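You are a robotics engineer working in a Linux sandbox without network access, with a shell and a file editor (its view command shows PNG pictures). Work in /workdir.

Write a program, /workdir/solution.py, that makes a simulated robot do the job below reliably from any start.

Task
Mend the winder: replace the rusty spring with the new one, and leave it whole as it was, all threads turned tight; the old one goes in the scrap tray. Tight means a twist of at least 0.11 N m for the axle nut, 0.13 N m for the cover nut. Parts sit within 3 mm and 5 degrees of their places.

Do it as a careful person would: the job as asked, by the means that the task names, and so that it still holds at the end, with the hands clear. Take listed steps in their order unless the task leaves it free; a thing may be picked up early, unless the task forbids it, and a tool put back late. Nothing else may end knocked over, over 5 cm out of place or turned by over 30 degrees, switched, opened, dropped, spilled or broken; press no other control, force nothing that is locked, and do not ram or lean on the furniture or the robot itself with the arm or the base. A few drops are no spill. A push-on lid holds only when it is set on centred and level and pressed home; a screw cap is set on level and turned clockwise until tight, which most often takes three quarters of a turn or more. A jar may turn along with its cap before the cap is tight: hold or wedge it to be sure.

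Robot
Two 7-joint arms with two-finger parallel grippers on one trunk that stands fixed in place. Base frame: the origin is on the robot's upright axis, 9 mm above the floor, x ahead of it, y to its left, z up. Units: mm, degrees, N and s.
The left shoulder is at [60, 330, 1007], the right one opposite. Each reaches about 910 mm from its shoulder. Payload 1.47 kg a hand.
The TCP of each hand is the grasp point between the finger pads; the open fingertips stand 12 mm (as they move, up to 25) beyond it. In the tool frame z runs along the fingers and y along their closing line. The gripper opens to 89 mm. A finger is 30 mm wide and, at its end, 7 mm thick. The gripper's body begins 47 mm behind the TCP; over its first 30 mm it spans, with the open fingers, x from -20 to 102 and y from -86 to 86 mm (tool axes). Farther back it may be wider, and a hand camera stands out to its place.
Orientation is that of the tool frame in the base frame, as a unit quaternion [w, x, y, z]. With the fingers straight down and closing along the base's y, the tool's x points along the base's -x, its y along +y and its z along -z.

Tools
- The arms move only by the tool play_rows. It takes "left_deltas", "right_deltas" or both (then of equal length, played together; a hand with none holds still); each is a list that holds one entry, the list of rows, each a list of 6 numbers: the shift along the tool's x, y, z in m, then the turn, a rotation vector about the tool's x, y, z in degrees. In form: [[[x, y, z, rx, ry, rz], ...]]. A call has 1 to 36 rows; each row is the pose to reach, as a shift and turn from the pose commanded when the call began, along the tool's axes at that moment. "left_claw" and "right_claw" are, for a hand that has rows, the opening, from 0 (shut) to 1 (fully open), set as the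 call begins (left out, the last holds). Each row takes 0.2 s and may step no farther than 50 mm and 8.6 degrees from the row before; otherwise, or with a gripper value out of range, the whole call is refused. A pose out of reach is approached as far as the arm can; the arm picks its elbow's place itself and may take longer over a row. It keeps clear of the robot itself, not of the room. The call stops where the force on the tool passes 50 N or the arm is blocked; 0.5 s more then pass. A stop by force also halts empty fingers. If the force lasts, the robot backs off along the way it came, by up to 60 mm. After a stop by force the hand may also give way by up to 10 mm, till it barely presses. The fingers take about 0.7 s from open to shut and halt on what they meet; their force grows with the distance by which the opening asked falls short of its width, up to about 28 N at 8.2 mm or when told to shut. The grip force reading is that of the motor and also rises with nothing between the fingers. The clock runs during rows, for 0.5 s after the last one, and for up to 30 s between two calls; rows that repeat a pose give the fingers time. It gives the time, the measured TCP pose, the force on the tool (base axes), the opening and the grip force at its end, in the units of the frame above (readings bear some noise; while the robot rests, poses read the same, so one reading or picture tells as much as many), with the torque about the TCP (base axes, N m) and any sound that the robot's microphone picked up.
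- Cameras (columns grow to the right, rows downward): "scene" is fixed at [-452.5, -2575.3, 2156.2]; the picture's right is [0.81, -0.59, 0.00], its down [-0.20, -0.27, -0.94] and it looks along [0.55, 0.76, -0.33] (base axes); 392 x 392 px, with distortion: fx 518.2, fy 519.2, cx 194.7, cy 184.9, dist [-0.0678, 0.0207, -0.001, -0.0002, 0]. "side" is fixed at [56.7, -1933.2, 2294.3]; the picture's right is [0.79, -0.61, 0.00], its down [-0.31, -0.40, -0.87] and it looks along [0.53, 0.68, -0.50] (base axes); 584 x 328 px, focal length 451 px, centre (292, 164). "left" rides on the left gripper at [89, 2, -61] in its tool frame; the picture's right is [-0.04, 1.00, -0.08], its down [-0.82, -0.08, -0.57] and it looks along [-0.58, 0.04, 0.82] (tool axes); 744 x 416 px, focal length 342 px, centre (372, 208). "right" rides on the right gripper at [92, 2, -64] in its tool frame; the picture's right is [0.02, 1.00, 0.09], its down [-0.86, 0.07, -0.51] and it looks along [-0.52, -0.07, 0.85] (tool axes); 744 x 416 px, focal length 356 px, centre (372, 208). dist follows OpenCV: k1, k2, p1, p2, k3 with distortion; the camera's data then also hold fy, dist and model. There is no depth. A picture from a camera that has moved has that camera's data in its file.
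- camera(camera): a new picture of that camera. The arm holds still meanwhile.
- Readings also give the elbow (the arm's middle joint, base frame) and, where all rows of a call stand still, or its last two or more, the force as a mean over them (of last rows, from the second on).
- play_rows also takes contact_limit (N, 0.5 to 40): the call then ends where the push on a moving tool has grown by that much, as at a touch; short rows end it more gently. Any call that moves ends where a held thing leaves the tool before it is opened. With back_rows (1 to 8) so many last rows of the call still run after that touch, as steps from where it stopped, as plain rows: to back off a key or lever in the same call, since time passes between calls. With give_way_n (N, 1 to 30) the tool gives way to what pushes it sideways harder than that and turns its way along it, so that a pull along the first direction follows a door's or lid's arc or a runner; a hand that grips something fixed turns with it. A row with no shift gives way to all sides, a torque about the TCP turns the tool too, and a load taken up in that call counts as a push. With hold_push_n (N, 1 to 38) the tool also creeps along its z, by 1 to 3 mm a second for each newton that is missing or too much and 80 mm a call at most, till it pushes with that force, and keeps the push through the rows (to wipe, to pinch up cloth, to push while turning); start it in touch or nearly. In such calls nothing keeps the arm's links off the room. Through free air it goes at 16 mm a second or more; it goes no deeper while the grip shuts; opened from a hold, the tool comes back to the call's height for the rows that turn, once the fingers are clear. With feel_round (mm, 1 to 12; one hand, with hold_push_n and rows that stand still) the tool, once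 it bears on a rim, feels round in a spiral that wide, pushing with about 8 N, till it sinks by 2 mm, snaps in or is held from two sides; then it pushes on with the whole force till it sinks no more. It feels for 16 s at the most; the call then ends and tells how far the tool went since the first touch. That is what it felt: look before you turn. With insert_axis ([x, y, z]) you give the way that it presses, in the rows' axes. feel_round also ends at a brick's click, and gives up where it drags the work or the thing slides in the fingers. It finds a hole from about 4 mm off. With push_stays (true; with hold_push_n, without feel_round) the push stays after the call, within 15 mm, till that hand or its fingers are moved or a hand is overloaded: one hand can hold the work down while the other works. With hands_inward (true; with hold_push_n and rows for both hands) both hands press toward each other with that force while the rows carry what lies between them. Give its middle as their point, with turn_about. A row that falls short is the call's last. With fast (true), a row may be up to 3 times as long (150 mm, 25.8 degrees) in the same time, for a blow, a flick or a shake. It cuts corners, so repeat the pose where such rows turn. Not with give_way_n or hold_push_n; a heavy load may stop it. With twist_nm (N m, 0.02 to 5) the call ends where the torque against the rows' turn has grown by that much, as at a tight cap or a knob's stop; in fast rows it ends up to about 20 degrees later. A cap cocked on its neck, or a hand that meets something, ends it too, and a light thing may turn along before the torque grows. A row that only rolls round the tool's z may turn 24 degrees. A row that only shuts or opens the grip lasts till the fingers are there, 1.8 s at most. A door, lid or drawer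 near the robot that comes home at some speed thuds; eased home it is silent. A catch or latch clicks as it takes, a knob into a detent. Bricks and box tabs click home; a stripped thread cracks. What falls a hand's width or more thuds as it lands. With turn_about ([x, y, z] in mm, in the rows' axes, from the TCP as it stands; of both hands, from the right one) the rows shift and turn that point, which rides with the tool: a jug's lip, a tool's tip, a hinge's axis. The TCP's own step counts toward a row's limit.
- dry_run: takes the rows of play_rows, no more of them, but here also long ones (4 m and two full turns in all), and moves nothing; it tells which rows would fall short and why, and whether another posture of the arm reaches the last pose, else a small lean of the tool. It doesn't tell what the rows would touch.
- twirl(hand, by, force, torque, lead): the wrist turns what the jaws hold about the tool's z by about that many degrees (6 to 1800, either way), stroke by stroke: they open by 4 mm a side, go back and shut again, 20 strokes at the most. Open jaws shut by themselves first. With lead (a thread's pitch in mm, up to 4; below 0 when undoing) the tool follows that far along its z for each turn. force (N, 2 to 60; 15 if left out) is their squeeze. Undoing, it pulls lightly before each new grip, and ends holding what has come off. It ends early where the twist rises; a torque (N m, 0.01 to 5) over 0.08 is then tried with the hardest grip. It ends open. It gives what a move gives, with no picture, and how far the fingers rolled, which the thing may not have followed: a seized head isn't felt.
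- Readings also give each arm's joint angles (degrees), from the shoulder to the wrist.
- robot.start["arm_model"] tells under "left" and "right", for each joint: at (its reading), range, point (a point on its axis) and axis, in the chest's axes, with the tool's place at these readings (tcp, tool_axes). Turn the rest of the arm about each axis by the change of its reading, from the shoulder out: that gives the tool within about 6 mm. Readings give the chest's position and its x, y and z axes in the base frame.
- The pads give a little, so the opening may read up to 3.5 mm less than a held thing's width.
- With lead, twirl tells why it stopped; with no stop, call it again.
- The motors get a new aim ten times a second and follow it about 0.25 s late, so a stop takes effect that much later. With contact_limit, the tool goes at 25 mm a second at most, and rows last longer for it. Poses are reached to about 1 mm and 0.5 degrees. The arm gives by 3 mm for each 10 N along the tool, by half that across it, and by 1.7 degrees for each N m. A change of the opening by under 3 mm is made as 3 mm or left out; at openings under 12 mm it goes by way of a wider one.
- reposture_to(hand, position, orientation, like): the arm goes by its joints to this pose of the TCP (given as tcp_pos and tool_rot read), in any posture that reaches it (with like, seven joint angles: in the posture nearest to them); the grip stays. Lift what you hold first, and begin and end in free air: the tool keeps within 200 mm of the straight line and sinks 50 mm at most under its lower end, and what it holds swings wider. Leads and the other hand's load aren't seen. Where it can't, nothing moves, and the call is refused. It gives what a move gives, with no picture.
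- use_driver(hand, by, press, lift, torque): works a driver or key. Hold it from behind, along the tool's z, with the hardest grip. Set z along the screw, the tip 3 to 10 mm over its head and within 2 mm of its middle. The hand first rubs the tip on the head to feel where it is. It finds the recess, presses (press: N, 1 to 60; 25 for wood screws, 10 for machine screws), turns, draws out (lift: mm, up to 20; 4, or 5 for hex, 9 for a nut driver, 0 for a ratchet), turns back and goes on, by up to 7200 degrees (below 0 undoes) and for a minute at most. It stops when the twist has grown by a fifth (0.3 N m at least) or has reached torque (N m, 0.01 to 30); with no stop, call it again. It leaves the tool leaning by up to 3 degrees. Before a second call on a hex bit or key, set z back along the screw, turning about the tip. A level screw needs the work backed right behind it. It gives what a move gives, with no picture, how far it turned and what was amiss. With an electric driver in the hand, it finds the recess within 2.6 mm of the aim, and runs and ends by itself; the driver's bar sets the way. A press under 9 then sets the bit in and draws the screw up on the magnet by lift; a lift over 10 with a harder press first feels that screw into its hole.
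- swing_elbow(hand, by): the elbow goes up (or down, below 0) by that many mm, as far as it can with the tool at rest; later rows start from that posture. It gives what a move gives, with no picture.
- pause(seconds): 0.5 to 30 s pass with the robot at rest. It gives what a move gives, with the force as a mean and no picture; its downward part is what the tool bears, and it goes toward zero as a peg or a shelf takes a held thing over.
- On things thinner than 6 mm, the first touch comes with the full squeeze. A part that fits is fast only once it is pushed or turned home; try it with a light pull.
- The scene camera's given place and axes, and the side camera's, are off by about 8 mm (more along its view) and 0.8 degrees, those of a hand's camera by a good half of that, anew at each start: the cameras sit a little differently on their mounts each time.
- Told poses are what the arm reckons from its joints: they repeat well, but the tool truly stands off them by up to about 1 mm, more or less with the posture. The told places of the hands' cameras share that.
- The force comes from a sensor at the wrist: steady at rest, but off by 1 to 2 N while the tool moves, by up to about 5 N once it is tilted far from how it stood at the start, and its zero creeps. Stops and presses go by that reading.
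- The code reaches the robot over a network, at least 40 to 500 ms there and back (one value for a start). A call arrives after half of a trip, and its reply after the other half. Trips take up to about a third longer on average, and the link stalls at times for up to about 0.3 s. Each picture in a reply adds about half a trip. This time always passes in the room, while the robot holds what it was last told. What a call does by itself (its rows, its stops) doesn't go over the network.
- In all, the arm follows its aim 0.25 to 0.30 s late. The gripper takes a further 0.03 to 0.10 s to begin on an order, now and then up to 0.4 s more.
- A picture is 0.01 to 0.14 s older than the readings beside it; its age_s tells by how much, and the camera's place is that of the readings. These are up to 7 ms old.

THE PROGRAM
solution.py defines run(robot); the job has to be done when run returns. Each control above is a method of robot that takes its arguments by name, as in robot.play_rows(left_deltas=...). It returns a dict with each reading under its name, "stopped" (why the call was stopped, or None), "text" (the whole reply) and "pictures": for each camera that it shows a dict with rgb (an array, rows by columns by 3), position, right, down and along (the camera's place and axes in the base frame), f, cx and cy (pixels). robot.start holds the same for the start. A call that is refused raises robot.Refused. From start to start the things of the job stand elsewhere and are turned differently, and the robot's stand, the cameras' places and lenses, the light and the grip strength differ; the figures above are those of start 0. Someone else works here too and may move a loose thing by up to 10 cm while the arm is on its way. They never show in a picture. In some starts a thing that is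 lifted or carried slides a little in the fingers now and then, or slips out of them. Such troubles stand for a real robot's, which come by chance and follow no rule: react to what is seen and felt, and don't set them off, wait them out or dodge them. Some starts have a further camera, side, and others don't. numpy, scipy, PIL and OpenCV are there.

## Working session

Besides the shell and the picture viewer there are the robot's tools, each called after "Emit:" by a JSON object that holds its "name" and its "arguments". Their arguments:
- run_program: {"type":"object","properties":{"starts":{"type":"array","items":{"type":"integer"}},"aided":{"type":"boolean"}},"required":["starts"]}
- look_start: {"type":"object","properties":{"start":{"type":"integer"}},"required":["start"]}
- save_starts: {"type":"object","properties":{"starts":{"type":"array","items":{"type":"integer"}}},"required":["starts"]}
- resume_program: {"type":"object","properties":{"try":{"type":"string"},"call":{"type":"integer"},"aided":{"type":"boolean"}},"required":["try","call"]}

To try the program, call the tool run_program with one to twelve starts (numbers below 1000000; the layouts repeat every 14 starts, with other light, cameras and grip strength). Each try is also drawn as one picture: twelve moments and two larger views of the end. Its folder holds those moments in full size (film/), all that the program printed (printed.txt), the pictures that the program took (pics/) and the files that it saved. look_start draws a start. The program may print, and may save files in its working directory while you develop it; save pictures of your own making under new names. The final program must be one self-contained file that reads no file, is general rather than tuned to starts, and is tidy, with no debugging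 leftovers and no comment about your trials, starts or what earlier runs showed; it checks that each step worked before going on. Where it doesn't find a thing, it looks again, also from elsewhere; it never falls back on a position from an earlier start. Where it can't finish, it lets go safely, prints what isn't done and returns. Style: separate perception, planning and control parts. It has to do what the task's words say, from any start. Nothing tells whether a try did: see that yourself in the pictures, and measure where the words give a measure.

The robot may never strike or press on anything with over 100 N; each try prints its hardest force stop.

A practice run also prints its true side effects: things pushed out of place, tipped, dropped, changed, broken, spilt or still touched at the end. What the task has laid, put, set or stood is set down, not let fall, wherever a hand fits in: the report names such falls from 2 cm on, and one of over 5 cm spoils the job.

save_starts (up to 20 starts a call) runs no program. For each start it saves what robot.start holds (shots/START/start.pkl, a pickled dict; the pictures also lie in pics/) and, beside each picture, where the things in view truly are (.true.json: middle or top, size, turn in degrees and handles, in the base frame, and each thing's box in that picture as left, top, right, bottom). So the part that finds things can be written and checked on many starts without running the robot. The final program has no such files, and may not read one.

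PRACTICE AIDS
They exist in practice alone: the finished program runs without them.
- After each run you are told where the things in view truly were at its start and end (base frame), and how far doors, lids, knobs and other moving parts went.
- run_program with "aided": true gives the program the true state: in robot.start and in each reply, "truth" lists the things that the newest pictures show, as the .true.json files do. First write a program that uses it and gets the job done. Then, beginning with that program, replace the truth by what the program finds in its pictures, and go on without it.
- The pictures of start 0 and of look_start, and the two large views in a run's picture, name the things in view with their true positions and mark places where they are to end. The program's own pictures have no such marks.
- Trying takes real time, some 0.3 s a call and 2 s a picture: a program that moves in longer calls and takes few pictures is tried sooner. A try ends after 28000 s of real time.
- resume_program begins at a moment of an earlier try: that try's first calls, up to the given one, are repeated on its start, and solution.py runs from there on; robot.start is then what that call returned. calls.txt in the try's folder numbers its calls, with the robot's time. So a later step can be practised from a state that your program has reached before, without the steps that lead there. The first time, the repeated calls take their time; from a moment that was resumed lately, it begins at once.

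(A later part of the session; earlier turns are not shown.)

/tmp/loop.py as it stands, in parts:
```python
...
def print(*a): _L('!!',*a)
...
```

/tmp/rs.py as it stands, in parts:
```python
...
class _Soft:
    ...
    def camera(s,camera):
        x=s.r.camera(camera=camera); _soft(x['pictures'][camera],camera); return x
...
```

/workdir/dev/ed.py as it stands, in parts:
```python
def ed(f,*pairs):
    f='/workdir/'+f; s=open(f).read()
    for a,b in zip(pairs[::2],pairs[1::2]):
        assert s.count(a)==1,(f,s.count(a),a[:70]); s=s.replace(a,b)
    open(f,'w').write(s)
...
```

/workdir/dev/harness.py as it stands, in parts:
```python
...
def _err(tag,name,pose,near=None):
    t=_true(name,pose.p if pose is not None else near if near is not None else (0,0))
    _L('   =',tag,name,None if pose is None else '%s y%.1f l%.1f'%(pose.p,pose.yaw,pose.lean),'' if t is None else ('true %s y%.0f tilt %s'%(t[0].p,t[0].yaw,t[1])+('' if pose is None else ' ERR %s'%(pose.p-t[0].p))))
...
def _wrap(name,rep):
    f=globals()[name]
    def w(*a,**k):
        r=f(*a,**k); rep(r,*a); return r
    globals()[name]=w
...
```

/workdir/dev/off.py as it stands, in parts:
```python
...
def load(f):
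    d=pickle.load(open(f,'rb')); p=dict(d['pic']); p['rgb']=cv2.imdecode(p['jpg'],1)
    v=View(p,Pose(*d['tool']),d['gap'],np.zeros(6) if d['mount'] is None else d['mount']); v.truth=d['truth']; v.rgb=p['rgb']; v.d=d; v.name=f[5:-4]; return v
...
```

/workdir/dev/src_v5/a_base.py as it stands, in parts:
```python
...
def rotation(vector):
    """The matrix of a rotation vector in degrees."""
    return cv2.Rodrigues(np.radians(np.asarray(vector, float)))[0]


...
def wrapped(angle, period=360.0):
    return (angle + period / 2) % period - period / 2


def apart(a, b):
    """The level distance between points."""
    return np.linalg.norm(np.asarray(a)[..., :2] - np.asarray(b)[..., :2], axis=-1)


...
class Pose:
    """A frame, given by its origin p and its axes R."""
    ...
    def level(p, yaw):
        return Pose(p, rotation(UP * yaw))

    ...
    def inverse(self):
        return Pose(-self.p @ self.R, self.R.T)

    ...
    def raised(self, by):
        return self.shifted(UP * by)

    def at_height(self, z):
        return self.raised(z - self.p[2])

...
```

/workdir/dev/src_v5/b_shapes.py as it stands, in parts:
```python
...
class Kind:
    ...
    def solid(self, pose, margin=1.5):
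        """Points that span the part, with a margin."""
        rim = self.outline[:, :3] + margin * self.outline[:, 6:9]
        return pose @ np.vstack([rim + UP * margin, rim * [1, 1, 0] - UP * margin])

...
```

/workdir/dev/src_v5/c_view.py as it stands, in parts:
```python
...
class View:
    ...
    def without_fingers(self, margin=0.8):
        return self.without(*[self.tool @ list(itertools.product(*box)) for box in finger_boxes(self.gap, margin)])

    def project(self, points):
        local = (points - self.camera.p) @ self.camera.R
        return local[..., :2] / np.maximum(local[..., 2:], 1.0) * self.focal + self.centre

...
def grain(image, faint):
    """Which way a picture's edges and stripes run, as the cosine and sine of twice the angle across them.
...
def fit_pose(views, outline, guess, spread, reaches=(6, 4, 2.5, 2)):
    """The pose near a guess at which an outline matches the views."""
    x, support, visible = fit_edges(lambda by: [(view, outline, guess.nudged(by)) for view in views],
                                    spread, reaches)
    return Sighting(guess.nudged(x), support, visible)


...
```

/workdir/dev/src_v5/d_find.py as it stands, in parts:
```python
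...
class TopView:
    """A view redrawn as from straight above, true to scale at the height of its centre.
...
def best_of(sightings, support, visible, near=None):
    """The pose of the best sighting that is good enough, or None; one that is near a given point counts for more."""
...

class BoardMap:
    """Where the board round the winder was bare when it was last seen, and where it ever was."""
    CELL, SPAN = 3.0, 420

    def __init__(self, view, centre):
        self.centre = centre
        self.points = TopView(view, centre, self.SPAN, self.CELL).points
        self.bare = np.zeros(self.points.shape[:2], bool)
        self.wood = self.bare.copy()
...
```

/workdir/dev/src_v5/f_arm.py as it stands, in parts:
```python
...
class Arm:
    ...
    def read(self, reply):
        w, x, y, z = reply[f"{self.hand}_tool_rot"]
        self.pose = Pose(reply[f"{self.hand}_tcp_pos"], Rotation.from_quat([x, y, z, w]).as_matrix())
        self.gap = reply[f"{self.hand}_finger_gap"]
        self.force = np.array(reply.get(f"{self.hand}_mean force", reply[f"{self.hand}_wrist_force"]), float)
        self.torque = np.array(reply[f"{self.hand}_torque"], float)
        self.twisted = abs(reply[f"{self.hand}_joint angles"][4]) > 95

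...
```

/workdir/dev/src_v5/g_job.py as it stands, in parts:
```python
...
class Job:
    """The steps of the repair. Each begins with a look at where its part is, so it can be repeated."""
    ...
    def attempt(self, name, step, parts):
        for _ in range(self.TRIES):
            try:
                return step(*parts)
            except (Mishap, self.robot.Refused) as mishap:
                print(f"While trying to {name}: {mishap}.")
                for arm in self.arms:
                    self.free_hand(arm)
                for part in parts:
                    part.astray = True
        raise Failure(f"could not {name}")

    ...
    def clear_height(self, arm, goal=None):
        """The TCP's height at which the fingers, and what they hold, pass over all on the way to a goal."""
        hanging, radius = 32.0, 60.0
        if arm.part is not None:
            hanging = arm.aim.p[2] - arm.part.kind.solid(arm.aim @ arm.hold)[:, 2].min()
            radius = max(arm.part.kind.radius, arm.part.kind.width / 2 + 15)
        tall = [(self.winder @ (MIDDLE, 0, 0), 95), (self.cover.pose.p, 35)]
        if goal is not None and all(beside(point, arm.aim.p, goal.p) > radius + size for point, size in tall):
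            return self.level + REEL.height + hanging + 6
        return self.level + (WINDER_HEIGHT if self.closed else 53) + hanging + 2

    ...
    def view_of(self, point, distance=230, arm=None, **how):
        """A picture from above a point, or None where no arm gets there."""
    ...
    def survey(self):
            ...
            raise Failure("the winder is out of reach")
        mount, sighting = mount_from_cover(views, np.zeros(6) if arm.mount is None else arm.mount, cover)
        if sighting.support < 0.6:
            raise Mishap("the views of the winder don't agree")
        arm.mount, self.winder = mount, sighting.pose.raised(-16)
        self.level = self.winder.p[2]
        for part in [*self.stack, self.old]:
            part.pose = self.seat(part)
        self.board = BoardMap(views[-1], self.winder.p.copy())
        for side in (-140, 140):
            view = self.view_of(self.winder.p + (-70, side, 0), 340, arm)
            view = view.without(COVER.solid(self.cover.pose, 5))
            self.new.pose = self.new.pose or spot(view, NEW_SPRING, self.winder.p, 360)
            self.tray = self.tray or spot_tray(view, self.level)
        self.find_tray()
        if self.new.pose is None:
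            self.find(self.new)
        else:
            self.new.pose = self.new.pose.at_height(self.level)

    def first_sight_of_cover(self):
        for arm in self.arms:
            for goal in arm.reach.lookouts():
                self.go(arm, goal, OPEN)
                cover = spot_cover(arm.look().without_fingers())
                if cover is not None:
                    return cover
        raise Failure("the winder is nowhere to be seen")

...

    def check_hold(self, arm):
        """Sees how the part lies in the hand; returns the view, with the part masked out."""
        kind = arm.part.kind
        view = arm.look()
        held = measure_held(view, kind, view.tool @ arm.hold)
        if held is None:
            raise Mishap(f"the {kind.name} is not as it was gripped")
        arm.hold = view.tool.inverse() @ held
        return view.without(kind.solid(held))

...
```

```bash
cd /workdir && cat src/c_view.py; cat dev/build.sh; cat dev/ed.py; ls dev
```

```text
# ======================================================================================
# Perception
# ======================================================================================


def camera_pose(picture):
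    axes = np.array([picture["right"], picture["down"], picture["along"]], float).T
    return Pose(picture["position"], Rotation.from_matrix(axes).as_matrix())


class View:
    """A picture of a hand's camera, with the tool's pose and opening at that moment."""

    def __init__(self, picture, tool, gap, mount):
        self.image = cv2.GaussianBlur(np.sqrt(picture["rgb"].astype(np.float32) * 255), (0, 0), 0.6)
        self.focal = float(picture["f"])
        self.centre = np.array([picture["cx"], picture["cy"]]) - 0.5
        self.told, self.tool, self.gap = camera_pose(picture), tool, gap
        self.camera = self.told @ Pose().nudged(mount)
        self.clear = np.zeros(self.image.shape[:2], np.uint8)
        self.clear[3:-3, 3:-3] = 1

    def remounted(self, mount):
        """This view, had the camera sat off its told place by so much."""
        other = copy.copy(self)
        other.camera = self.told @ Pose().nudged(mount)
        return other

    def without(self, *solids):
        """This view with convex solids, each given by its corners, masked out."""
        other = copy.copy(self)
        other.clear = self.clear.copy()
        for corners in solids:
            pixels = np.clip(self.project(corners), -5000, 5000).astype(np.int32)
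            cv2.fillConvexPoly(other.clear, cv2.convexHull(pixels), 0)
        return other

    def without_fingers(self, margin=0.8):
        return self.without(*[self.tool @ list(itertools.product(*box)) for box in finger_boxes(self.gap, margin)])

    def project(self, points):
        local = (points - self.camera.p) @ self.camera.R
        return local[..., :2] / np.maximum(local[..., 2:], 1.0) * self.focal + self.centre

    def on_level(self, pixel, z):
        """Where the ray of a pixel meets the height z."""
        ray = self.camera.R @ [*((pixel - self.centre) / self.focal), 1.0]
        return self.camera.p + ray * (z - self.camera.p[2]) / ray[2]

    def shows(self, pixels):
        height, width = self.clear.shape
        index = np.clip(np.round(pixels), 0, [width - 1, height - 1]).astype(int)
        return self.clear[index[..., 1], index[..., 0]] > 0

    def colours(self, pixels):
        """The picture at a grid of pixels."""
        return cv2.remap(self.image, pixels.astype(np.float32), None, cv2.INTER_LINEAR,
                         borderMode=cv2.BORDER_REPLICATE)


class EdgeMatch:
    """The edges of a picture that lie within reach (pixels) of a placed outline."""

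    def __init__(self, view, outline, pose, reach):
        points, outward = pose @ outline[:, :3], outline[:, 6:9] @ pose.R.T
        sight = view.camera.p - points
        facing = (outline[:, 10] == 0) | ((sight * outward).sum(1) > 0.2 * np.linalg.norm(sight, axis=1))
        pixels = view.project(points)
        along = view.project(points + 0.2 * outline[:, 3:6] @ pose.R.T) - pixels
        along /= np.linalg.norm(along, axis=1, keepdims=True) + 1e-9
        across = along[:, ::-1] * [1, -1]
        across *= np.sign(((view.project(points + 0.2 * outward) - pixels) * across).sum(1))[:, None]

        steps = np.arange(-reach - 1, reach + 1.25, 0.5)
        scan = pixels[:, None] + steps[None, :, None] * across[:, None]
        profile = sum(view.colours(scan + k * along[:, None]) for k in (-1, 0, 1)) / 3
        drop = profile[:, :-2] - profile[:, 2:]
        strength = np.linalg.norm(drop, axis=2)
        before, middle, after = strength[:, :-2], strength[:, 1:-1], strength[:, 2:]
        steps = steps[2:-2]
        peaks = (middle >= before) & (middle > after) & (middle > 4) & (drop[:, 1:-1, 2] * outline[:, 9:10] >= 0)
        merit = peaks * np.tanh(middle / 25) * np.exp(-0.7 * (steps / reach) ** 2)
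        best = np.arange(len(points)), merit.argmax(1)
        bend = np.minimum(before[best] - 2 * middle[best] + after[best], -1e-6)
        offsets = steps[best[1]] + 0.25 * np.clip((before[best] - after[best]) / bend, -1, 1)

        self.expected = facing
        self.visible = facing & view.shows(pixels)
        self.found = self.visible & peaks[best]
        self.edges, self.across = pixels + offsets[:, None] * across, across

    def misfit(self, view, outline, pose):
        """The distances in pixels from the placed outline to the edges found."""
        return ((view.project(pose @ outline[:, :3]) - self.edges) * self.across).sum(1)[self.found]


def grain(image, faint):
    """Which way a picture's edges and stripes run, as the cosine and sine of twice the angle across them.

    Both fade where the square of the contrast is below faint.
    """
    dx, dy = (cv2.Sobel(image, cv2.CV_32F, *order) / 8 for order in ((1, 0), (0, 1)))
    xx, yy, xy = (dx * dx).sum(2), (dy * dy).sum(2), (dx * dy).sum(2)
    return np.dstack([xx - yy, 2 * xy]) / (xx + yy + faint)[..., None]


class GrainMatch:
    """The grain of a view round a grid of places, at any of which a small thing may be."""
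    REACH = 32

    def __init__(self, view, places):
        pixels = np.clip(view.project(places), 0, np.array(view.clear.shape[::-1]) - 2)
        corner, size = np.floor(pixels.min((0, 1))), np.ptp(pixels, axis=(0, 1)).astype(int) + 3
        patch = grain(cv2.getRectSubPix(view.image, size + 2 * self.REACH, corner + (size - 1) / 2), 10)
        self.patch = patch - cv2.GaussianBlur(patch, (0, 0), 6)  # takes out wide patterns
        self.view, self.seen, self.pixels = view, view.shows(pixels), (pixels - corner).astype(np.float32)

    def scores(self, outline, pose):
        """How well the grain runs along an outline, were the origin of its pose at each of the places."""
        pixels = self.view.project(pose @ outline[:, :3])
        along = self.view.project(pose @ (outline[:, :3] + 0.2 * outline[:, 3:6])) - pixels
        angles = 2 * np.arctan2(along[:, 0], -along[:, 1])
        x, y = np.clip(np.round(pixels - self.view.project(pose.p)).astype(int) + self.REACH, 0, 2 * self.REACH).T
        pattern = np.zeros((2 * self.REACH + 1, 2 * self.REACH + 1, 2), np.float32)
        np.add.at(pattern, (y, x), np.c_[np.cos(angles), np.sin(angles)] / len(outline))
        scores = cv2.matchTemplate(self.patch, pattern, cv2.TM_CCORR)
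        return cv2.remap(scores, self.pixels, None, cv2.INTER_LINEAR) * self.seen


def fit_edges(scene, spread, reaches):
    """Finds the x for which the (view, outline, pose) of scene(x) lie on edges.

    spread is how far from zero each figure of x is likely to be. Returns x, the share
    of the visible outline that lies on edges, and the share of it that is visible.
    """
    spread = np.asarray(spread, float)
    free = np.flatnonzero(spread)
    x = np.zeros(len(spread))

    def misfit(at):
        return np.concatenate([match.misfit(*sight) for match, sight in zip(matches, scene(at))])

    for reach in reaches:
        matches = [EdgeMatch(*sight, reach) for sight in scene(x)]
        errors, noise = misfit(x), max(0.4, reach / 5)
        slopes = np.stack([(misfit(x + 0.01 * unit) - errors) / 0.01 for unit in np.eye(len(x))[free]], axis=1)
        step = np.zeros(len(free))
        for widen in (3, 2, 1, 1):
            weights = 1 / ((widen * noise) ** 2 + (errors + slopes @ step) ** 2)
            step = -np.linalg.solve(slopes.T * weights @ slopes + np.diag(spread[free] ** -2),
                                    slopes.T @ (weights * errors) + x[free] / spread[free] ** 2)
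        x[free] += step
    visible = sum(match.visible.sum() for match in matches)
    expected = sum(match.expected.sum() for match in matches)
    return x, (abs(misfit(x)) < 0.9).sum() / max(visible, 1), visible / expected


@dataclass
class Sighting:
    pose: Pose
    support: float  # share of the visible outline that lies on edges
    visible: float  # share of the outline that is visible


def fit_pose(views, outline, guess, spread, reaches=(6, 4, 2.5, 2)):
    """The pose near a guess at which an outline matches the views."""
    x, support, visible = fit_edges(lambda by: [(view, outline, guess.nudged(by)) for view in views],
                                    spread, reaches)
    return Sighting(guess.nudged(x), support, visible)


def fit_silhouette(view, mask, corners, guess):
    """The level pose near a guess at which a convex solid best covers its patch of a mask."""

    def drawn(points):
        canvas = np.zeros_like(view.clear)
        return cv2.fillConvexPoly(canvas, cv2.convexHull(np.round(8 * points).astype(np.int32)), 1, shift=3)

    def overlap(pose):
        shape = drawn(view.project(pose @ corners)) & view.clear
        return np.count_nonzero(shape & patch) / max(1, np.count_nonzero(shape | patch))

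    labels = cv2.connectedComponents(cv2.morphologyEx(mask.astype(np.uint8), cv2.MORPH_OPEN, np.ones((5, 5))))[1]
    areas = np.bincount(labels[drawn(view.project(guess @ corners)) > 0], minlength=2)[1:]
    if areas.max() == 0:
        return Sighting(guess, 0.0, 0.0)
    patch = drawn(np.argwhere(np.isin(labels, 1 + np.flatnonzero(areas > areas.max() / 20)))[:, ::-1]) & view.clear
    pose, best = guess, overlap(guess)
    for step in (8, 8, 4, 4, 2, 2, 1, 1, 0.5):
        for x, y, turn in step * np.vstack([np.eye(3), -np.eye(3)]):
            other = pose @ Pose.level((x, y, 0), turn)
            best, pose = max((best, pose), (overlap(other), other), key=lambda pair: pair[0])
    pixels = view.project(pose @ corners)
    visible = np.count_nonzero(drawn(pixels) & view.clear) / cv2.contourArea(cv2.convexHull(pixels.astype(np.float32)))
    return Sighting(pose, best, visible)


cd /workdir
if [ "$1" = final ]; then cat src/*.py > solution.py; else cat src/*.py dev/harness.py $1 > solution.py; fi
python -c "import ast;ast.parse(open('solution.py').read())"; wc -l solution.py
def ed(f,*pairs):
    f='/workdir/'+f; s=open(f).read()
    for a,b in zip(pairs[::2],pairs[1::2]):
        assert s.count(a)==1,(f,s.count(a),a[:70]); s=s.replace(a,b)
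    open(f,'w').write(s)
def edf(f,name,new):
    """replace a whole def (method or function)"""
    import re
    f='/workdir/'+f; s=open(f).read(); m=re.search(r'^( *)def %s\('%name,s,re.M); assert m,name
    ind=len(m.group(1)); rest=s[m.end():]; e=re.search(r'\n\n+(?= {0,%d}\S)|\n*\Z'%ind,rest)
    new=new.strip('\n')
    s=s[:m.start()]+new+rest[e.start():] if new else s[:m.start()]+rest[e.end():]
    open(f,'w').write(s)
al.py
bl.py
blur.py
build.sh
core0.py
cov.py
dl.sh
draw.py
draw2.py
e1.py
e2.py
e3.py
e4.py
e5.py
e6.py
e7.py
ed.py
endpics.py
eps.py
errs.py
fl.sh
harness.py
held.py
kin.py
kn.py
learn_finger.py
lg.py
lib.py
lint.py
loop.py
loop.sh
off.py
parks.py
peek.py
pp.py
pr.py
r4009.sh
reel.py
rk.sh
rm.sh
rs.py
show.py
slip.py
slip.sh
soft.py
solution_v1.py
solution_v2.py
solution_v3.py
solution_v4.py
solution_v5.py
src_v2x
src_v3
src_v3b
src_v4
src_v5
sv.py
t_kin.py
t_kin2.py
tg.py
tl.py
tq.py
truths.py
ts.py
w2.py
w3.py
z302.py
```

```bash
cd /workdir && cat src/e_plan.py
```

```text
# ======================================================================================
# Planning
# ======================================================================================

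TILTS = (0, 15, 20, 25, 30, 35, 40, 45)
FINGER_ROOM = 4.5  # between an open finger and the part
STROKE_ROOM = 7.5  # how far the fingers open to go back round a nut
PINCH_ROOM = 6.0  # how far they open round a nut that lies on its side
HAND_BODY = ((-22, 115), (-86, 86), (-120, -47))


def tool_axes(yaw, tilt):
    """Fingers down with the camera toward yaw, their tips leaning that way by tilt."""
    return rotation(UP * yaw) @ rotation((0, -tilt, 0)) @ np.diag([1.0, -1.0, -1.0])


def grasp(kind, foot, yaw, tilt):
    """The tool's pose for gripping an upright part; a tilted finger holds it by its low corner."""
    sin, cos = math.sin(math.radians(tilt)), math.cos(math.radians(tilt))
    behind = min(15 * cos, 3 * cos / max(sin, 1e-6))
    corner = Pose.level(foot, yaw) @ (-behind, 0, kind.tips - sin)
    axes = tool_axes(yaw, tilt)
    return Pose(corner - axes @ (-15, 0, fingertip(kind.width)), axes)


def grasp_askew(kind, pose, yaw, tilt):
    """The same grip on a part that may lean."""
    return Pose(pose.p, tipping(pose.axis)) @ grasp(kind, (0, 0, 0), yaw, tilt)


def poke(point, yaw, tilt):
    """The tool's pose that has the lowest part of its shut fingertips on a point."""
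    axes = tool_axes(yaw, tilt)
    return Pose(point - axes @ (-15 * (tilt > 0), 0, fingertip(0)), axes)


class Reach:
    """Where an arm can put its tool."""
    ARM, HAND, WRIST_OFFSET = 640.0, 246.8, 76.0

    def __init__(self, shoulder):
        self.shoulder = shoulder

    def bearing(self, point):
        return heading(point - self.shoulder)

    def spare(self, tool):
        """How much of the arm's length is left at this pose; below 0 it is out of reach."""
        x, y, z = (tool @ (0, 0, -self.HAND) - self.shoulder) @ tool.R
        return self.ARM - math.hypot(z, math.hypot(x, y) - self.WRIST_OFFSET)

    def has(self, tool, lift=0.0):
        return self.spare(tool) > 0 and self.spare(tool.raised(lift)) > 0

    def suits(self, tool):
        """Whether the hand can come down to this pose, with the wrist off its stops."""
        outward = rotation(UP * self.bearing(tool.p))[:, 0]
        return abs(tool.yaw) < 150 and tool.axis[2] < -0.6 and tool.axis @ outward > -0.2 and self.has(tool, 60)

    def least_tilt(self, kind, foot, yaw, lift=60.0):
        """The least tilt at which a part can be gripped there and lifted, or None."""
        return next((tilt for tilt in TILTS if self.has(grasp(kind, foot, yaw, tilt), lift)), None)

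    def covers(self, kind, feet, tilt):
        """Which of these points of one level are in easy reach for a part held with that tilt."""
        ahead = [(self.shoulder[0] + distance, self.shoulder[1], feet[..., 2].max()) for distance in range(400, 950, 5)]
        farthest = max(foot for foot in ahead if self.has(grasp(kind, foot, 0, tilt), 60))
        return apart(feet, self.shoulder) < apart(farthest, self.shoulder) - 10

    def station(self, distance, yaw, tilt):
        """A pose just under the shoulder's height; yaw counts toward the robot's middle."""
        yaw = -math.copysign(1, self.shoulder[1]) * yaw
        return Pose(Pose.level(self.shoulder, yaw) @ (distance, 0, -30), tool_axes(yaw, tilt))

    def rest(self):
        return self.station(560, 0, 0)

    def lookouts(self):
        return [self.station(distance, yaw, 22) for distance in (620, 540, 700) for yaw in (18, 40, -5)]

    def viewpoint(self, lens, target, distance, aside=0.0, least_tilt=20):
        """A pose from which the camera, mounted at lens, looks down on the target."""
        for tilt in range(least_tilt, 61, 5):
            axes = tool_axes(self.bearing(target) + aside, tilt)
            tool = Pose(target - axes @ (lens @ (0, -0.08 * distance, distance)), axes)
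            if self.has(tool):
                return tool
        return None


@dataclass
class Stroke:
    """How a nut is turned: with this tilt, between these two yaws of the tool."""
    tilt: float
    low: float
    high: float

    @property
    def middle(self):
        return (self.low + self.high) / 2

    @property
    def angle(self):
        return self.high - self.low


def plan_stroke(reach, kind, foot):
    """The most upright grip that leaves room for a useful stroke, or None."""
    if reach.has(grasp(kind, foot, 0, 0), 30):
        return Stroke(0, -150, 150)
    bearing = reach.bearing(foot)
    for wanted, tilt in itertools.product((55, 40, 25), TILTS[1:]):
        for half in range(70, wanted - 1, -5):
            if all(reach.has(grasp(kind, foot, bearing + yaw, tilt), 20) for yaw in (-half, 0, half)):
                return Stroke(tilt, bearing - half, bearing + half)
    return None


def nearby(obstacles, point):
    distances = apart(obstacles, point)
    return obstacles[distances < distances.min() + 130]


def clearance(tool, gap, obstacles, floor):
    """The room round the open hand: to the nearest obstacle point, or below 0 where it dips under the floor."""
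    ribs = [((-14, 14), sorted((s * gap / 2, s * (gap / 2 + 12))), (-20, fingertip(gap) - 8)) for s in (1, -1)]
    boxes = np.array([*finger_boxes(gap), *ribs, HAND_BODY])
    lowest = min((tool @ list(itertools.product(*box)))[:, 2].min() for box in boxes)
    if lowest < floor - 0.5:
        return lowest - floor
    local = (tool.inverse() @ obstacles)[:, None]
    return np.maximum(boxes[..., 0] - local, local - boxes[..., 1]).max(2).min()


@dataclass
class Grip:
    cost: float
    yaw: float
    tilt: float
    room: float


def plan_grip(reach, obstacles, floor, kind, pose, liked_yaw, least_tilt):
    """The best way to grip a loose part: upright, with room for the fingers and near a yaw. Or None."""
    grips, obstacles = [], nearby(obstacles, pose.p)
    for turn, tilt in itertools.product(range(-180, 180, 10), TILTS):
        yaw = wrapped(liked_yaw + turn)
        tool = grasp_askew(kind, pose, yaw, tilt)
        if tilt >= least_tilt and reach.suits(tool):
            room = clearance(tool, kind.width + 2 * FINGER_ROOM, obstacles, floor)
            grips.append(Grip((tilt + tool.lean) / 2 + abs(turn) / 10 + max(0.0, 6 - room) ** 2, yaw, tilt, room))
    return min(grips, key=lambda grip: grip.cost, default=None)


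def as_upright(kind, pose):
    """The kind and the pose of a lying nut, taken for a part that stands upright."""
    heights = (pose @ kind.outline[:, :3])[:, 2]
    return replace(kind, height=np.ptp(heights)), Pose(pose @ (UP * kind.height / 2)).at_height(heights.min())


@dataclass
class Pinch:
    """A grip on a lying nut, which is then carried like an upright part of this kind and pose."""
    tool: Pose
    kind: Kind
    pose: Pose


def plan_pinch(reach, obstacles, kind, pose):
    """The most upright pinch, across the knob or by the ends, that leaves the fingers room. Or None."""
    lying, foot = as_upright(kind, pose)
    across = [(replace(lying, tips=lying.height / 2 - depth), turn) for depth in (6, 3, -2) for turn in (0, 180)]
    by_ends = [(replace(lying, tips=lying.height - depth, width=kind.height), turn)
               for depth in (15, 8) for turn in (90, -90) if pose.lean > 75]
    for tilt, (held, turn), ahead in itertools.product(TILTS, across + by_ends, (0, 6, -6, 12, -12)):
        tool = grasp(held, foot.p, heading(pose.axis) + turn, tilt) @ Pose((0 if tilt else ahead, 0, 0))
        if reach.suits(tool) and clearance(tool, held.width + PINCH_ROOM, nearby(obstacles, foot.p), 0) > 0.5:
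            return Pinch(tool, held, foot)
    return None


@dataclass
class Shove:
    """A level stroke of the shut fingertips, against a part or bearing on its top."""
    start: Pose
    way: np.ndarray
    on_top: bool


def free_ways(obstacles, kind, pose, distances):
    """The level shifts by which a round part can slide without meeting anything."""
    middle = pose @ (UP * kind.height / 2)
    obstacles = obstacles[obstacles[:, 2] > kind.solid(pose, 0)[:, 2].min() + 3]
    least = np.minimum(apart(obstacles, middle) - 1, kind.radius + 1)
    ways = [rotation(UP * bearing) @ (distance, 0, 0) for distance in distances for bearing in range(0, 360, 15)]
    return [way for way in ways if all((apart(obstacles, middle + way * k / 8) > least).all() for k in range(9))]


def plan_shove(reach, obstacles, point, way, on_top):
    """The most upright shove from a point that leaves the fingers ample room, or else a little. Or None."""
    obstacles = nearby(obstacles, point)
    stances = itertools.product((3.5, 1), TILTS[::2], (0, 11, -11, 14, -14), (0, 5, -5), range(90, 450, 15))
    for room, tilt, ahead, aside, turn in stances:
        tool = poke(point, heading(way) + turn, tilt) @ Pose((0 if tilt else ahead, aside, 0))
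        if reach.suits(tool) and all(clearance(tool.shifted(way * k / 4), 0, obstacles, 0) > room for k in range(5)):
            return Shove(tool, way, on_top)
    return None


def tips_upright(way, pose):
    """Whether a push this way goes from the head of a lying nut toward its collar."""
    return way @ pose.axis < -0.6 * np.linalg.norm(way)


def plan_righting(reach, obstacles, kind, pose):
    """A shove that tips a lying nut onto its collar, or else pushes or drags it to where it may be. Or None."""
    middle = pose @ (UP * kind.height / 2)
    for way in sorted(free_ways(obstacles, kind, pose, [16]), key=lambda way: way @ pose.axis):
        along = way / np.linalg.norm(way)
        height = kind.radius * (0.5 if tips_upright(way, pose) else -0.4)
        shove = plan_shove(reach, obstacles, middle + UP * height - 30 * along, 42 * along, False)
        if shove is not None:
            return shove
    return plan_freeing(reach, obstacles, *as_upright(kind, pose))


def plan_freeing(reach, obstacles, kind, pose):
    """A shove that drags a part by its top to where the fingers have room round it, or None."""
    ways = free_ways(obstacles, kind, pose, (15, 30, 45, 60))
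    for way in sorted(ways, key=lambda way: -min(kind.radius + 25, apart(obstacles, pose.p + way).min())):
        shove = plan_shove(reach, obstacles, pose @ (UP * kind.height), way, True)
        grip = shove and plan_grip(reach, obstacles, 0, kind, pose.shifted(way), 0, 0)
        if grip and grip.room > 2:
            return shove
    return None


def footprint(kind, yaw):
    """The cells of the board's map that a part and the fingers round it need."""
    steps = np.arange(-42, 43) * BoardMap.CELL
    x, y = np.meshgrid(steps, steps)
    if kind is COVER:
        along, across, _ = np.moveaxis(np.stack([x, y, 0 * x], axis=-1) @ rotation(UP * yaw), -1, 0)
        return ((abs(along - MIDDLE) < 75 + 12) & (abs(across) < 54 + 12)).astype(np.uint8)
    return (np.hypot(x, y) < max(kind.radius + 12, kind.width / 2 + 24)).astype(np.uint8)


def plan_spot(board, free, reachable, kind, later, yaw, toward):
    """A spot for a part among the free and reachable cells of the board and near a point, or None.

    Room is left for the larger ones among the kinds that are to be laid down later.
    """
    free = free.astype(np.uint8)
    larger = sorted((other for other in later if other.radius > kind.radius + 5), key=lambda other: -other.radius)
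    for each in larger + [kind]:
        needed = footprint(each, yaw)
        fits = (cv2.erode(free, needed, borderValue=0) > 0) & reachable
        if not fits.any():
            continue
        distances = apart(board.points, toward if each is kind else board.centre)
        cell = np.unravel_index(np.where(fits, distances, np.inf).argmin(), fits.shape)
        if each is kind:
            return board.points[cell].copy()
        taken = np.zeros_like(free)
        taken[cell] = 1
        free[cv2.dilate(taken, needed[::-1, ::-1]) > 0] = 0
    return None


def plan_tumble(board, free, reach, obstacles, kind, hold):
    """The tool's pose that lays a held nut on its side at the near edge of the board, or None."""
    reachable = reach.covers(kind, board.points, 0)
    for aside in sorted(range(0, 500, 30), key=lambda aside: abs(aside - 350)):
        toward = reach.shoulder - (0, math.copysign(aside, reach.shoulder[1]), 0)
        foot = plan_spot(board, free, reachable, NEW_SPRING, [], 0, toward)
        if foot is not None:
            axes = tool_axes(reach.bearing(foot), 78)
            tool = Pose(foot + UP * 17 - axes @ (hold @ (UP * kind.height / 2)), axes)
            if clearance(tool, OPEN, obstacles, 0) > 5:
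                return tool
    return None


def carrying(tool, held, foot, yaw=None):
    """The tool's pose, at this yaw, that stands the held part upright on foot.

    held is the part's pose while the tool is at tool.
    """
    turn = tipping(held.axis).T
    upright = Pose(foot + turn @ (tool.p - held.p), turn @ tool.R)
    return upright if yaw is None else upright.swung(yaw - upright.yaw, foot)
```

```bash
cd /workdir && ls runs/071_start8004/pics | head -8; cat runs/071_start8004/pics/$(ls runs/071_start8004/pics | grep json | sed -n 12p); echo; cat dev/harness.py; cat dev/off.py; cat dev/rs.py; cat dev/lg.py; cat dev/fl.sh
```

```text
000_left.json
000_left.png
000_right.json
000_right.png
000_scene.json
000_scene.png
000_side.json
000_side.png
{"position": [721.1, 165.2, 987.7], "right": [-0.2398, -0.9696, -0.0477], "down": [-0.9495, 0.224, 0.2199], "along": [-0.2025, 0.098, -0.9744], "f": 336.4, "cx": 372.0, "cy": 208.0, "age_s": 0.021}


# ---------------- dev harness (not part of the final program) ----------------
import pickle as _pk, sys as _sys, traceback as _tb, time as _time
_log=open('log.txt','w'); _S=dict(n=0,pic=0,t=0,truth=None,job=None)
np.set_printoptions(precision=1,suppress=True,linewidth=220)
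_print=print
def _L(*a): _print(*a,file=_log,flush=True)
def print(*a):
    _L('!!',*a)
    if not a[0].startswith('While'): _print('[t%.0f c%d]'%(_S['t'],_S['n']),a[0][:70])
def _who():
    f=_sys._getframe(2); names=[]
    while f:
        if f.f_code.co_name not in ('run','mend','attempt','play','<genexpr>','<listcomp>','_run','w','travel','_look','call','_play','_att'): names.append(f.f_code.co_name)
        if f.f_code.co_name=='run': break
        f=f.f_back
    return '<'.join(names[:3])
class _Robot:
    def __init__(s,r): s.r=r; s.start=r.start; s.Refused=r.Refused
    def __getattr__(s,name):
        def call(**k):
            _S['n']+=1
            if _S['t']>_S.get('tmax',1800) or _S['pic']>_S.get('pmax',170): raise SystemError('too long')
            try: r=getattr(s.r,name)(**k)
            except Exception as e: _L(_S['n'],name,'EXC',e); raise
            if name=='camera': _S['truth']=r.get('truth'); _S['picture']=r['pictures'][k['camera']]; return r
            h=k.get('hand') or ('left' if 'left_deltas' in k else 'right'); _S['t']=r['t']
            w,x,y,z=r[h+'_tool_rot']; P=Pose(r[h+'_tcp_pos'],Rotation.from_quat([x,y,z,w]).as_matrix())
            ex=' | '.join(l for l in r['text'].split('\n') if l and not l.startswith(('right_','chest','left_','t:','stopped in','left joints','right joints','head pan','stops so far')))
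            _L(_S['n'],'t%.0f'%r['t'],h[0].upper(),_who(),P.p,'y%.1f l%.1f'%(P.yaw,P.lean),'g%.1f'%r[h+'_finger_gap'],'F',np.array(r.get(h+'_mean force',r[h+'_wrist_force'])),'Tz%.2f'%r[h+'_torque'][2],
               'J',[round(v) for v in r[h+'_joint angles']],('STOP '+r['stopped'].replace('stopped in row','').replace('(left hand)','').replace('(right hand)','')[:70]) if r['stopped'] else '',ex[:230])
            return r
        return call
_NAMES={'reel':'strap reel','cover':'winder cover'}
def _true(name,near):
    best=None
    for t in _S['truth'] or []:
        if t['name']==_NAMES.get(name,name):
            T=Pose.level([*t['centre'][:2],t['centre'][2]-t['size'][2]/2 ],t['yaw'])
            if name in('cover','winder housing'): T=T@Pose((-22,0,0))
            if best is None or apart(T.p,near)<apart(best[0].p,near): best=(T,t['tilt'])
    return best
def _err(tag,name,pose,near=None):
    t=_true(name,pose.p if pose is not None else near if near is not None else (0,0))
    _L('   =',tag,name,None if pose is None else '%s y%.1f l%.1f'%(pose.p,pose.yaw,pose.lean),'' if t is None else ('true %s y%.0f tilt %s'%(t[0].p,t[0].yaw,t[1])+('' if pose is None else ' ERR %s'%(pose.p-t[0].p))))
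_look0=Arm.look
def _look(s):
    v=_look0(s); _S['pic']+=1; p=dict(_S['picture']); p['jpg']=cv2.imencode('.jpg',p.pop('rgb'),[cv2.IMWRITE_JPEG_QUALITY,97,cv2.IMWRITE_JPEG_SAMPLING_FACTOR,cv2.IMWRITE_JPEG_SAMPLING_FACTOR_444])[1]
    j=_S['job']; who=_who()
    _pk.dump(dict(pic=p,tool=(v.tool.p,v.tool.R),gap=v.gap,mount=s.mount,truth=_S['truth'],who=who,step=_S.get('step'),hand=s.hand,call=_S['n'],part=s.part and s.part.kind.name,hold=s.hold and (s.hold.p,s.hold.R),winder=j.winder and (j.winder.p,j.winder.R)),open('v%03d.pkl'%_S['pic'],'wb'))
    hs=[t for t in _S['truth'] or [] if t['name']=='winder housing']
    _L(_S['n'],'PIC v%03d'%_S['pic'],who,*[('housing',t['centre'],t['yaw'],t['tilt']) for t in hs]); return v
Arm.look=_look
def _wrap(name,rep):
    f=globals()[name]
    def w(*a,**k):
        r=f(*a,**k); rep(r,*a); return r
    globals()[name]=w
_wrap('spot',lambda r,v,k,near,span,*a:_err('spot%d z%.0f'%(span,near[2]),k.name,r,near))
_wrap('search',lambda r,v,k,near,*a:_err('search'+'^'*k.on_head,k.name,r,near.p))
_wrap('search_toppled',lambda r,v,k,near,*a:_err('search_',k.name,r and r@Pose(UP*k.height/2)@Pose(-r.R[2]*k.height/2),near))
_wrap('plan_pinch',lambda r,*a:_L('   shove pinch',r and 'w%.0f tips%.0f y%.0f l%.0f'%(r.kind.width,r.kind.tips,r.tool.yaw,r.tool.lean)))
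_wrap('plan_grip',lambda r,reach,*a:_L('   grip',reach.shoulder[1]>0 and 'L' or 'R',r and '%.0f y%.0f t%.0f room%.1f'%(r.cost,r.yaw,r.tilt,r.room)) if a[1] else 0)
for _n in ('plan_righting','plan_freeing'): _wrap(_n,lambda r,*a,_n=_n:_L('   shove',_n,r and (r.start.p,'y%.0f l%.0f'%(r.start.yaw,r.start.lean),r.way)))
_wrap('measure',lambda r,v,k,g,*a:_err('measure',k.name,r,g.p))
_wrap('measure_held',lambda r,v,k,e:(_err('held',k.name,r,e.p),_err('  expected',k.name,e)))
_wrap('measure_winder',lambda r,*a:_err('winder','winder housing',r))
_wrap('spot_tray',lambda r,*a:_err('tray','scrap tray',r))
_wrap('mount_from_fingers',lambda r,*a:_L('   mount',None if r is None else r.round(2).tolist()))
_wrap('mount_from_cover',lambda r,*a:(_L('   mount',r[0].round(2).tolist(),'support %.2f'%r[1].support),_err('calib','cover',r[1].pose)))
_wrap('measure_rise',lambda r,v,k,seat:_err('rise %s'%(r and round(r,1)),k.name,seat.raised(r or 0)))
_wrap('plan_spot',lambda r,*a:_L('   spot',a[3].name,r))
_RESUME=None
_d=lambda P:None if P is None else (P.p.tolist(),P.R.tolist())
_u=lambda d:None if d is None else Pose(d[0],np.array(d[1]))
def _state(j):
    if j.winder is None: return None
    return dict(k=_S['k'],n=_S['n'],main=j.main.hand,winder=_d(j.winder),level=j.level,tray=_d(j.tray),parts=[_d(p.pose) for p in j.stack+[j.old,j.new]],
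        centre=j.board.centre.tolist(),bare=np.packbits(j.board.bare).tobytes(),arms=[dict(shoulder=a.reach.shoulder.tolist(),aim=_d(a.aim),lens=_d(a.lens),mount=a.mount.tolist(),gap=a.gap) for a in j.arms])
def _restore(j,d):
    _S['n']=d['n']; j.main=[a for a in j.arms if a.hand==d['main']][0]; j.winder=_u(d['winder']); j.level=d['level']; j.tray=_u(d['tray'])
    for p,q in zip(j.stack+[j.old,j.new],d['parts']): p.pose=_u(q)
    b=j.board=BoardMap.__new__(BoardMap); b.centre=np.array(d['centre']); st=np.arange(-round(b.SPAN/b.CELL),round(b.SPAN/b.CELL)+1)*b.CELL; x,y=np.meshgrid(st,st); b.points=np.stack([x,y,0*x],-1)+b.centre
    b.bare=np.unpackbits(np.frombuffer(d['bare'],np.uint8))[:x.size].reshape(x.shape)>0; b.wood=b.bare.copy()
_init0=Arm.__init__
def _init(a,robot,hand):
    if not _RESUME: return _init0(a,robot,hand)
    d=_RESUME['arms'][hand=='right']; a.robot,a.hand=robot,hand; a.reach=Reach(np.array(d['shoulder'])); a.aim=a.pose=_u(d['aim']); a.lens=_u(d['lens']); a.mount=np.array(d['mount']); a.gap=d['gap']; a.part=a.hold=None; a.twisted=False; a.force=a.torque=np.zeros(3)
Arm.__init__=_init
_att0=Job.attempt
def _att(s,name,*a):
    _S['k']=_S.get('k',-1)+1
    if _RESUME:
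        if _S['k']<_RESUME['k']: return
        if _S['k']>=_RESUME['k']+_RESUME['count']: return
        if _S['k']==_RESUME['k']: _restore(s,_RESUME)
    _pk.dump(_state(s),open('state%02d.pkl'%_S['k'],'wb'))
    _S['job']=s; _S['step']=name; _L('##',_S['k'],name,'call',_S['n'],'t',_S['t'],'cpu %.0f'%_time.process_time()); return _att0(s,name,*a)
Job.attempt=_att
_run=run
def run(robot):
    try: _run(_Robot(robot))
    except Exception: _L(_tb.format_exc()); _print(_tb.format_exc()[-150:])
import sys,glob,pickle,os
os.chdir('/workdir')
for f in sorted(glob.glob('src/*.py')): exec(compile(open(f).read(),f,'exec'))
def quat_R(q): return Rotation.from_quat([q[1],q[2],q[3],q[0]]).as_matrix()
def start_view(s,h,mount=np.zeros(6)):
    st=pickle.load(open(f'shots/{s}/start.pkl','rb'))
    return View(st['pictures'][h],Pose(st[h+'_tcp_pos'],quat_R(st[h+'_tool_rot'])),st[h+'_finger_gap'],mount)
def old_view(f,gap=88.8,mount=np.zeros(6)):
    d=pickle.load(open(f,'rb')); s=int(f.split('start')[1].split('/')[0]); v0=start_view(s,'left')
    tool=camera_pose(d['pic'])@(v0.told.inverse()@v0.tool)
    v=View(d['pic'],tool,gap,mount); v.truth=d['truth']; v.rgb=d['pic']['rgb']; return v
def tr(v,name): return [t for t in v.truth if t['name']==name]
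def tpose(t): return Pose.level([*t['centre'][:2],t['foot_top_z'][0]],t['yaw'])
def draw(v,items,scale=3,pad=25,gamma=True):
    P=np.vstack([v.project(p@o[:,:3]) for o,p in items]); H,W=v.image.shape[:2]
    x0,y0=np.clip(P.min(0)-pad,0,[W-10,H-10]).astype(int); x1,y1=np.clip(P.max(0)+pad,[x0+10,y0+10],[W,H]).astype(int)
    im=np.clip(v.image[y0:y1,x0:x1,::-1],0,255).astype(np.uint8)
    if scale<0: scale=-scale/max(im.shape[:2])
    im=cv2.resize(np.ascontiguousarray(im),None,fx=scale,fy=scale,interpolation=cv2.INTER_CUBIC)
    for o,p in items:
        m=EdgeMatch(v,o,p,2); ok=np.zeros(len(o),bool); ok[m.found]=abs(m.misfit(v,o,p))<.9
        for q,a,b in zip(v.project(p@o[:,:3]),m.visible,ok):
            if a: cv2.circle(im,tuple(((q-[x0,y0]+.5)*scale).astype(int)),1,(0,200,0) if b else (0,0,255),-1)
    return np.ascontiguousarray(im[::-1,::-1])
def montage(ims,cols,out='view/a.png'):
    H=max(i.shape[0] for i in ims);W=max(i.shape[1] for i in ims)
    ims=[cv2.copyMakeBorder(i,0,H-i.shape[0],0,W-i.shape[1],cv2.BORDER_CONSTANT) for i in ims]
    while len(ims)%cols: ims.append(np.zeros_like(ims[0]))
    cv2.imwrite(out,np.vstack([np.hstack(ims[i:i+cols]) for i in range(0,len(ims),cols)]))
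np.set_printoptions(precision=2,suppress=True,linewidth=200)
def load(f):
    d=pickle.load(open(f,'rb')); p=dict(d['pic']); p['rgb']=cv2.imdecode(p['jpg'],1)
    v=View(p,Pose(*d['tool']),d['gap'],np.zeros(6) if d['mount'] is None else d['mount']); v.truth=d['truth']; v.rgb=p['rgb']; v.d=d; v.name=f[5:-4]; return v
def geo(views,T,fn,k0,sp,psp=[2,2,2,0,0,0],reaches=(5,3,2,2)):
    k0=np.array(k0,float)
    x,s,vis=fit_edges(lambda x:[(v,fn(*(k0+x[6:])),T.nudged(x[:6])) for v in views],[*psp,*sp],reaches)
    return x[:6],k0+x[6:],s,vis,[(fn(*(k0+x[6:])),T.nudged(x[:6]))]
def RG(r,z,n,sh=0,ft=0,c=(0,0)):
    o=ring(n,z,sh,ft); o[:,:2]=o[:,:2]*r/n+c; return o
def RQ(a,b,z,sh,A=75,B=54,c=5):
    o=rectangle(A,B,z,sh,0,c); o[:,0]*=a/A; o[:,1]*=b/B; return o
# usage: rs.py run_start k [count] -> builds solution.py that resumes at step k
import sys,pickle,os,zlib,base64
r=sys.argv[1].replace('_','_start'); d=pickle.load(open(f'/workdir/runs/{r}/state{int(sys.argv[2]):02d}.pkl','rb')); d['count']=int(sys.argv[3]) if len(sys.argv)>3 else 99
extra=open(sys.argv[4]).read() if len(sys.argv)>4 else ''
open('/tmp/rs.py','w').write('import zlib,base64\n_RESUME=_pk.loads(zlib.decompress(base64.b64decode(%r)))\n'%base64.b64encode(zlib.compress(pickle.dumps(d)))+extra)
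os.system('sh /workdir/dev/build.sh /tmp/rs.py'); print('try',r,'call',d['n'])
# usage: lg.py run_start from to [width]
import sys,re
r=sys.argv[1].replace('_','_start'); a,b=int(sys.argv[2]),int(sys.argv[3]); w=int(sys.argv[4]) if len(sys.argv)>4 else 170; n=0
for l in open(f'/workdir/runs/{r}/log.txt'):
    m=re.match(r'(\d+) ',l)
    if m: n=int(m.group(1))
    if a<=n<=b:
        l=re.sub(r' J \[[^\]]*\]','',l.rstrip()); l=re.sub(r' +',' ',l).replace('[ ','[').replace(' ]',']').replace("('housing', ",'(h ').replace(': the force on the tool changed by as much as','force')
        print(l[:w])
# condensed drop-loop log
grep -E "^##|FELL|!!|shove |= search|PIC.*straddle" runs/$(echo $1 | sed 's/_/_start/')/log.txt | grep -v "^[0-9]* t" | sed "s/  */ /g; s/While trying to [a-z ]*: //; s/('housing.*//; s/true \[[^]]*\]//; s/array//g; s/ cpu.*//; s/straddle.*/str/; s/ t [0-9.]*$//; s/\[ /[/g" | awk '{ if ($0 ~ /search.*None/) n++; else { if(n) printf "(none x%d) ", n; n=0; if ($0 ~ /^##/) printf "\n"; printf "%s ;", $0 } }' | cut -c1-${2:-420}
```

```bash
cd /workdir && cat > /tmp/e.py <<'E'
import sys; sys.path.insert(0,'/workdir/dev')
from ed import *
ed('src/d_find.py','''class BoardMap:''','''def search_winder(view, last, closed):
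    """The pose of the winder, which may have been pushed and turned a good way from its last one, or None."""
    view = view.without_fingers()
    rim, lift = (COVER_RIM, 16) if closed else (HOUSING_RIM, 0)
    top = TopView(view, last.p + UP * (rim[0, 2] + lift), 260, 1)
    edges = grain(top.colours, 30) * top.seen[..., None]

    def match(yaw, half=115):
        turn = rotation(UP * yaw)
        x, y, _ = np.round(turn @ rim[:, :3].T).astype(int) + half
        out_x, out_y, _ = turn @ rim[:, 6:9].T
        pattern = np.zeros((2 * half + 1, 2 * half + 1, 2), np.float32)
        pattern[y, x] = np.c_[out_x ** 2 - out_y ** 2, 2 * out_x * out_y]
        _, score, _, (column, row) = cv2.minMaxLoc(cv2.matchTemplate(edges, pattern, cv2.TM_CCORR))
        return score, Pose(top.points[row + half, column + half], turn).raised(-rim[0, 2])

    matches = sorted((match(last.yaw + turn) for turn in range(-25, 26)), key=lambda one: -one[0])
    pose = best_of([fit_pose([view], COVER_TOP if closed else rim, guess, (2, 2, 0, 0, 0, 1.5))
                    for _, guess in matches[:4]], 0.7, 0.5)
    return pose and pose.raised(-lift)


class BoardMap:''')
ed('src/g_job.py','''        for _ in range(self.TRIES):
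            try:
                return step(*parts)''','''        for count in range(self.TRIES):
            try:
                if count and parts:
                    self.follow_board()
                return step(*parts)''',
'''            hanging = arm.aim.p[2] - arm.part.kind.solid(arm.aim @ arm.hold)[:, 2].min()
            radius = max(arm.part.kind.radius, arm.part.kind.width / 2 + 15)
''','''            kind = arm.part.kind
            sag = 2 + 0.12 * kind.radius  # the part may slide and tip in the fingers
            hanging = arm.aim.p[2] - kind.solid(arm.aim @ arm.hold)[:, 2].min() + sag
            radius = max(kind.radius, kind.width / 2 + 15)
''',
'''    def check_hold(self, arm):''','''    def follow_board(self):
        """Looks whether the board has been pushed away; all that lies on it has then gone along."""
        view = self.view_of(self.winder @ (MIDDLE, 0, 0), 300, self.main)
        pose = view and search_winder(view, self.winder.at_height(self.level), self.closed)
        if pose is None or (apart(pose.p, self.winder.p) < 12 and abs(wrapped(pose.yaw - self.winder.yaw)) < 4):
            return
        push = (pose @ self.winder.inverse()).at_height(0)
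        self.winder, self.tray, self.bumps = pose, push @ self.tray, []
        for part in self.parts:
            part.pose = push @ part.pose
        self.map_board(view)

    def check_hold(self, arm):''',
'''        self.board = BoardMap(views[-1], self.winder.p.copy())
        for side in (-140, 140):
            view = self.view_of(self.winder.p + (-70, side, 0), 340, arm)
''','''        for view in self.map_board(views[-1]):
''',
'''    def first_sight_of_cover(self):''','''    def map_board(self, view):
        """Maps the board from a view of the winder and from one over each end; returns those two."""
        self.board = BoardMap(view, self.winder.at_height(self.level).p)
        return [self.view_of(self.winder.p + (-70, side, 0), 340, self.main) for side in (-140, 140)]

    def first_sight_of_cover(self):''')
E
python /tmp/e.py; cat > dev/sw.py <<'E'
exec(open('/workdir/dev/off.py').read())
import random,time
random.seed(1)
fs=sorted(glob.glob('runs/0[4-7]*/v*.pkl')); random.shuffle(fs); n=0; res={}
for f in fs:
    d=pickle.load(open(f,'rb'))
    if not d['truth'] or d['winder'] is None or 'view_of' not in d['who']: continue
    h=[t for t in d['truth'] if t['name']=='winder housing']; c=[t for t in d['truth'] if t['name']=='winder cover']
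    if not h or h[0]['tilt']>0: continue
    closed=bool(c) and apart(c[0]['centre'],h[0]['centre'])<3 and c[0]['tilt']==0
    v=load(f); W=Pose(*d['winder']); px=v.project(W@(22,0,0))
    if abs(px[0]-372)>200 or abs(px[1]-208)>110: continue
    T=Pose.level([*h[0]['centre'][:2],W.p[2]],h[0]['yaw'])@Pose((-22,0,0))
    G=Pose.level(W.p+(random.uniform(-90,90),random.uniform(-90,90),0),W.yaw+random.uniform(-20,20))
    t=time.time(); p=search_winder(v,G,closed); t=time.time()-t
    k='none' if p is None else 'ok' if apart(p.p,T.p)<3 else 'WRONG'
    res[closed,k]=res.get((closed,k),0)+1
    if k!='ok': print(v.name,d['step'],d['who'],closed,k,p and p.p-T.p,'dist %.0f'%np.linalg.norm(v.camera.p-W.p),c and (apart(c[0]['centre'],h[0]['centre']).round()))
    n+=1
    if n>=150: break
print(res,t)
E
python dev/sw.py
```

```text
{(np.False_, 'ok'): 102, (True, 'ok'): 48} 0.5232253074645996
```

```bash
cd /workdir && python - <<'E'
import sys; sys.path.insert(0,'/workdir/dev')
from ed import *
ed('src/g_job.py','''        return [self.view_of(self.winder.p + (-70, side, 0), 340, self.main) for side in (-140, 140)]
''','''        ends = [self.view_of(self.winder.p + (-70, side, 0), 340, self.main) for side in (-140, 140)]
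        return [end for end in ends if end is not None]
''')
E
sed -e 's/search_winder(v,G,closed)/search_winder(v,G,not closed)/' -e "s/if k!='ok'/if k!='none'/" -e 's/seed(1)/seed(2)/' dev/sw.py > /tmp/sw2.py; python /tmp/sw2.py
cat > /tmp/drag.py <<'E'

_ch=Job.clear_height; _D=dict(n=0)
def _clear(s,arm,goal=None):
    h=_ch(s,arm,goal)
    if arm.part is s.cover and _S['step']=='fit the cover' and not _D['n']: return h-24
    return h
Job.clear_height=_clear
_os=Job.over_seat
def _over(s,arm,height):
    if arm.part is s.cover and not _D['n']: height-=8
    return _os(s,arm,height)
Job.over_seat=_over
_fh=Job.free_hand
def _free(s,arm):
    if _S['step']=='fit the cover': _D['n']=1
    return _fh(s,arm)
Job.free_hand=_free
_wrap('search_winder',lambda r,*a:_err('search winder','winder housing',r))
E
sh dev/build.sh /tmp/drag.py
```

```text
{(np.False_, 'none'): 104, (True, 'none'): 46} 0.6073286533355713
2215 solution.py
```

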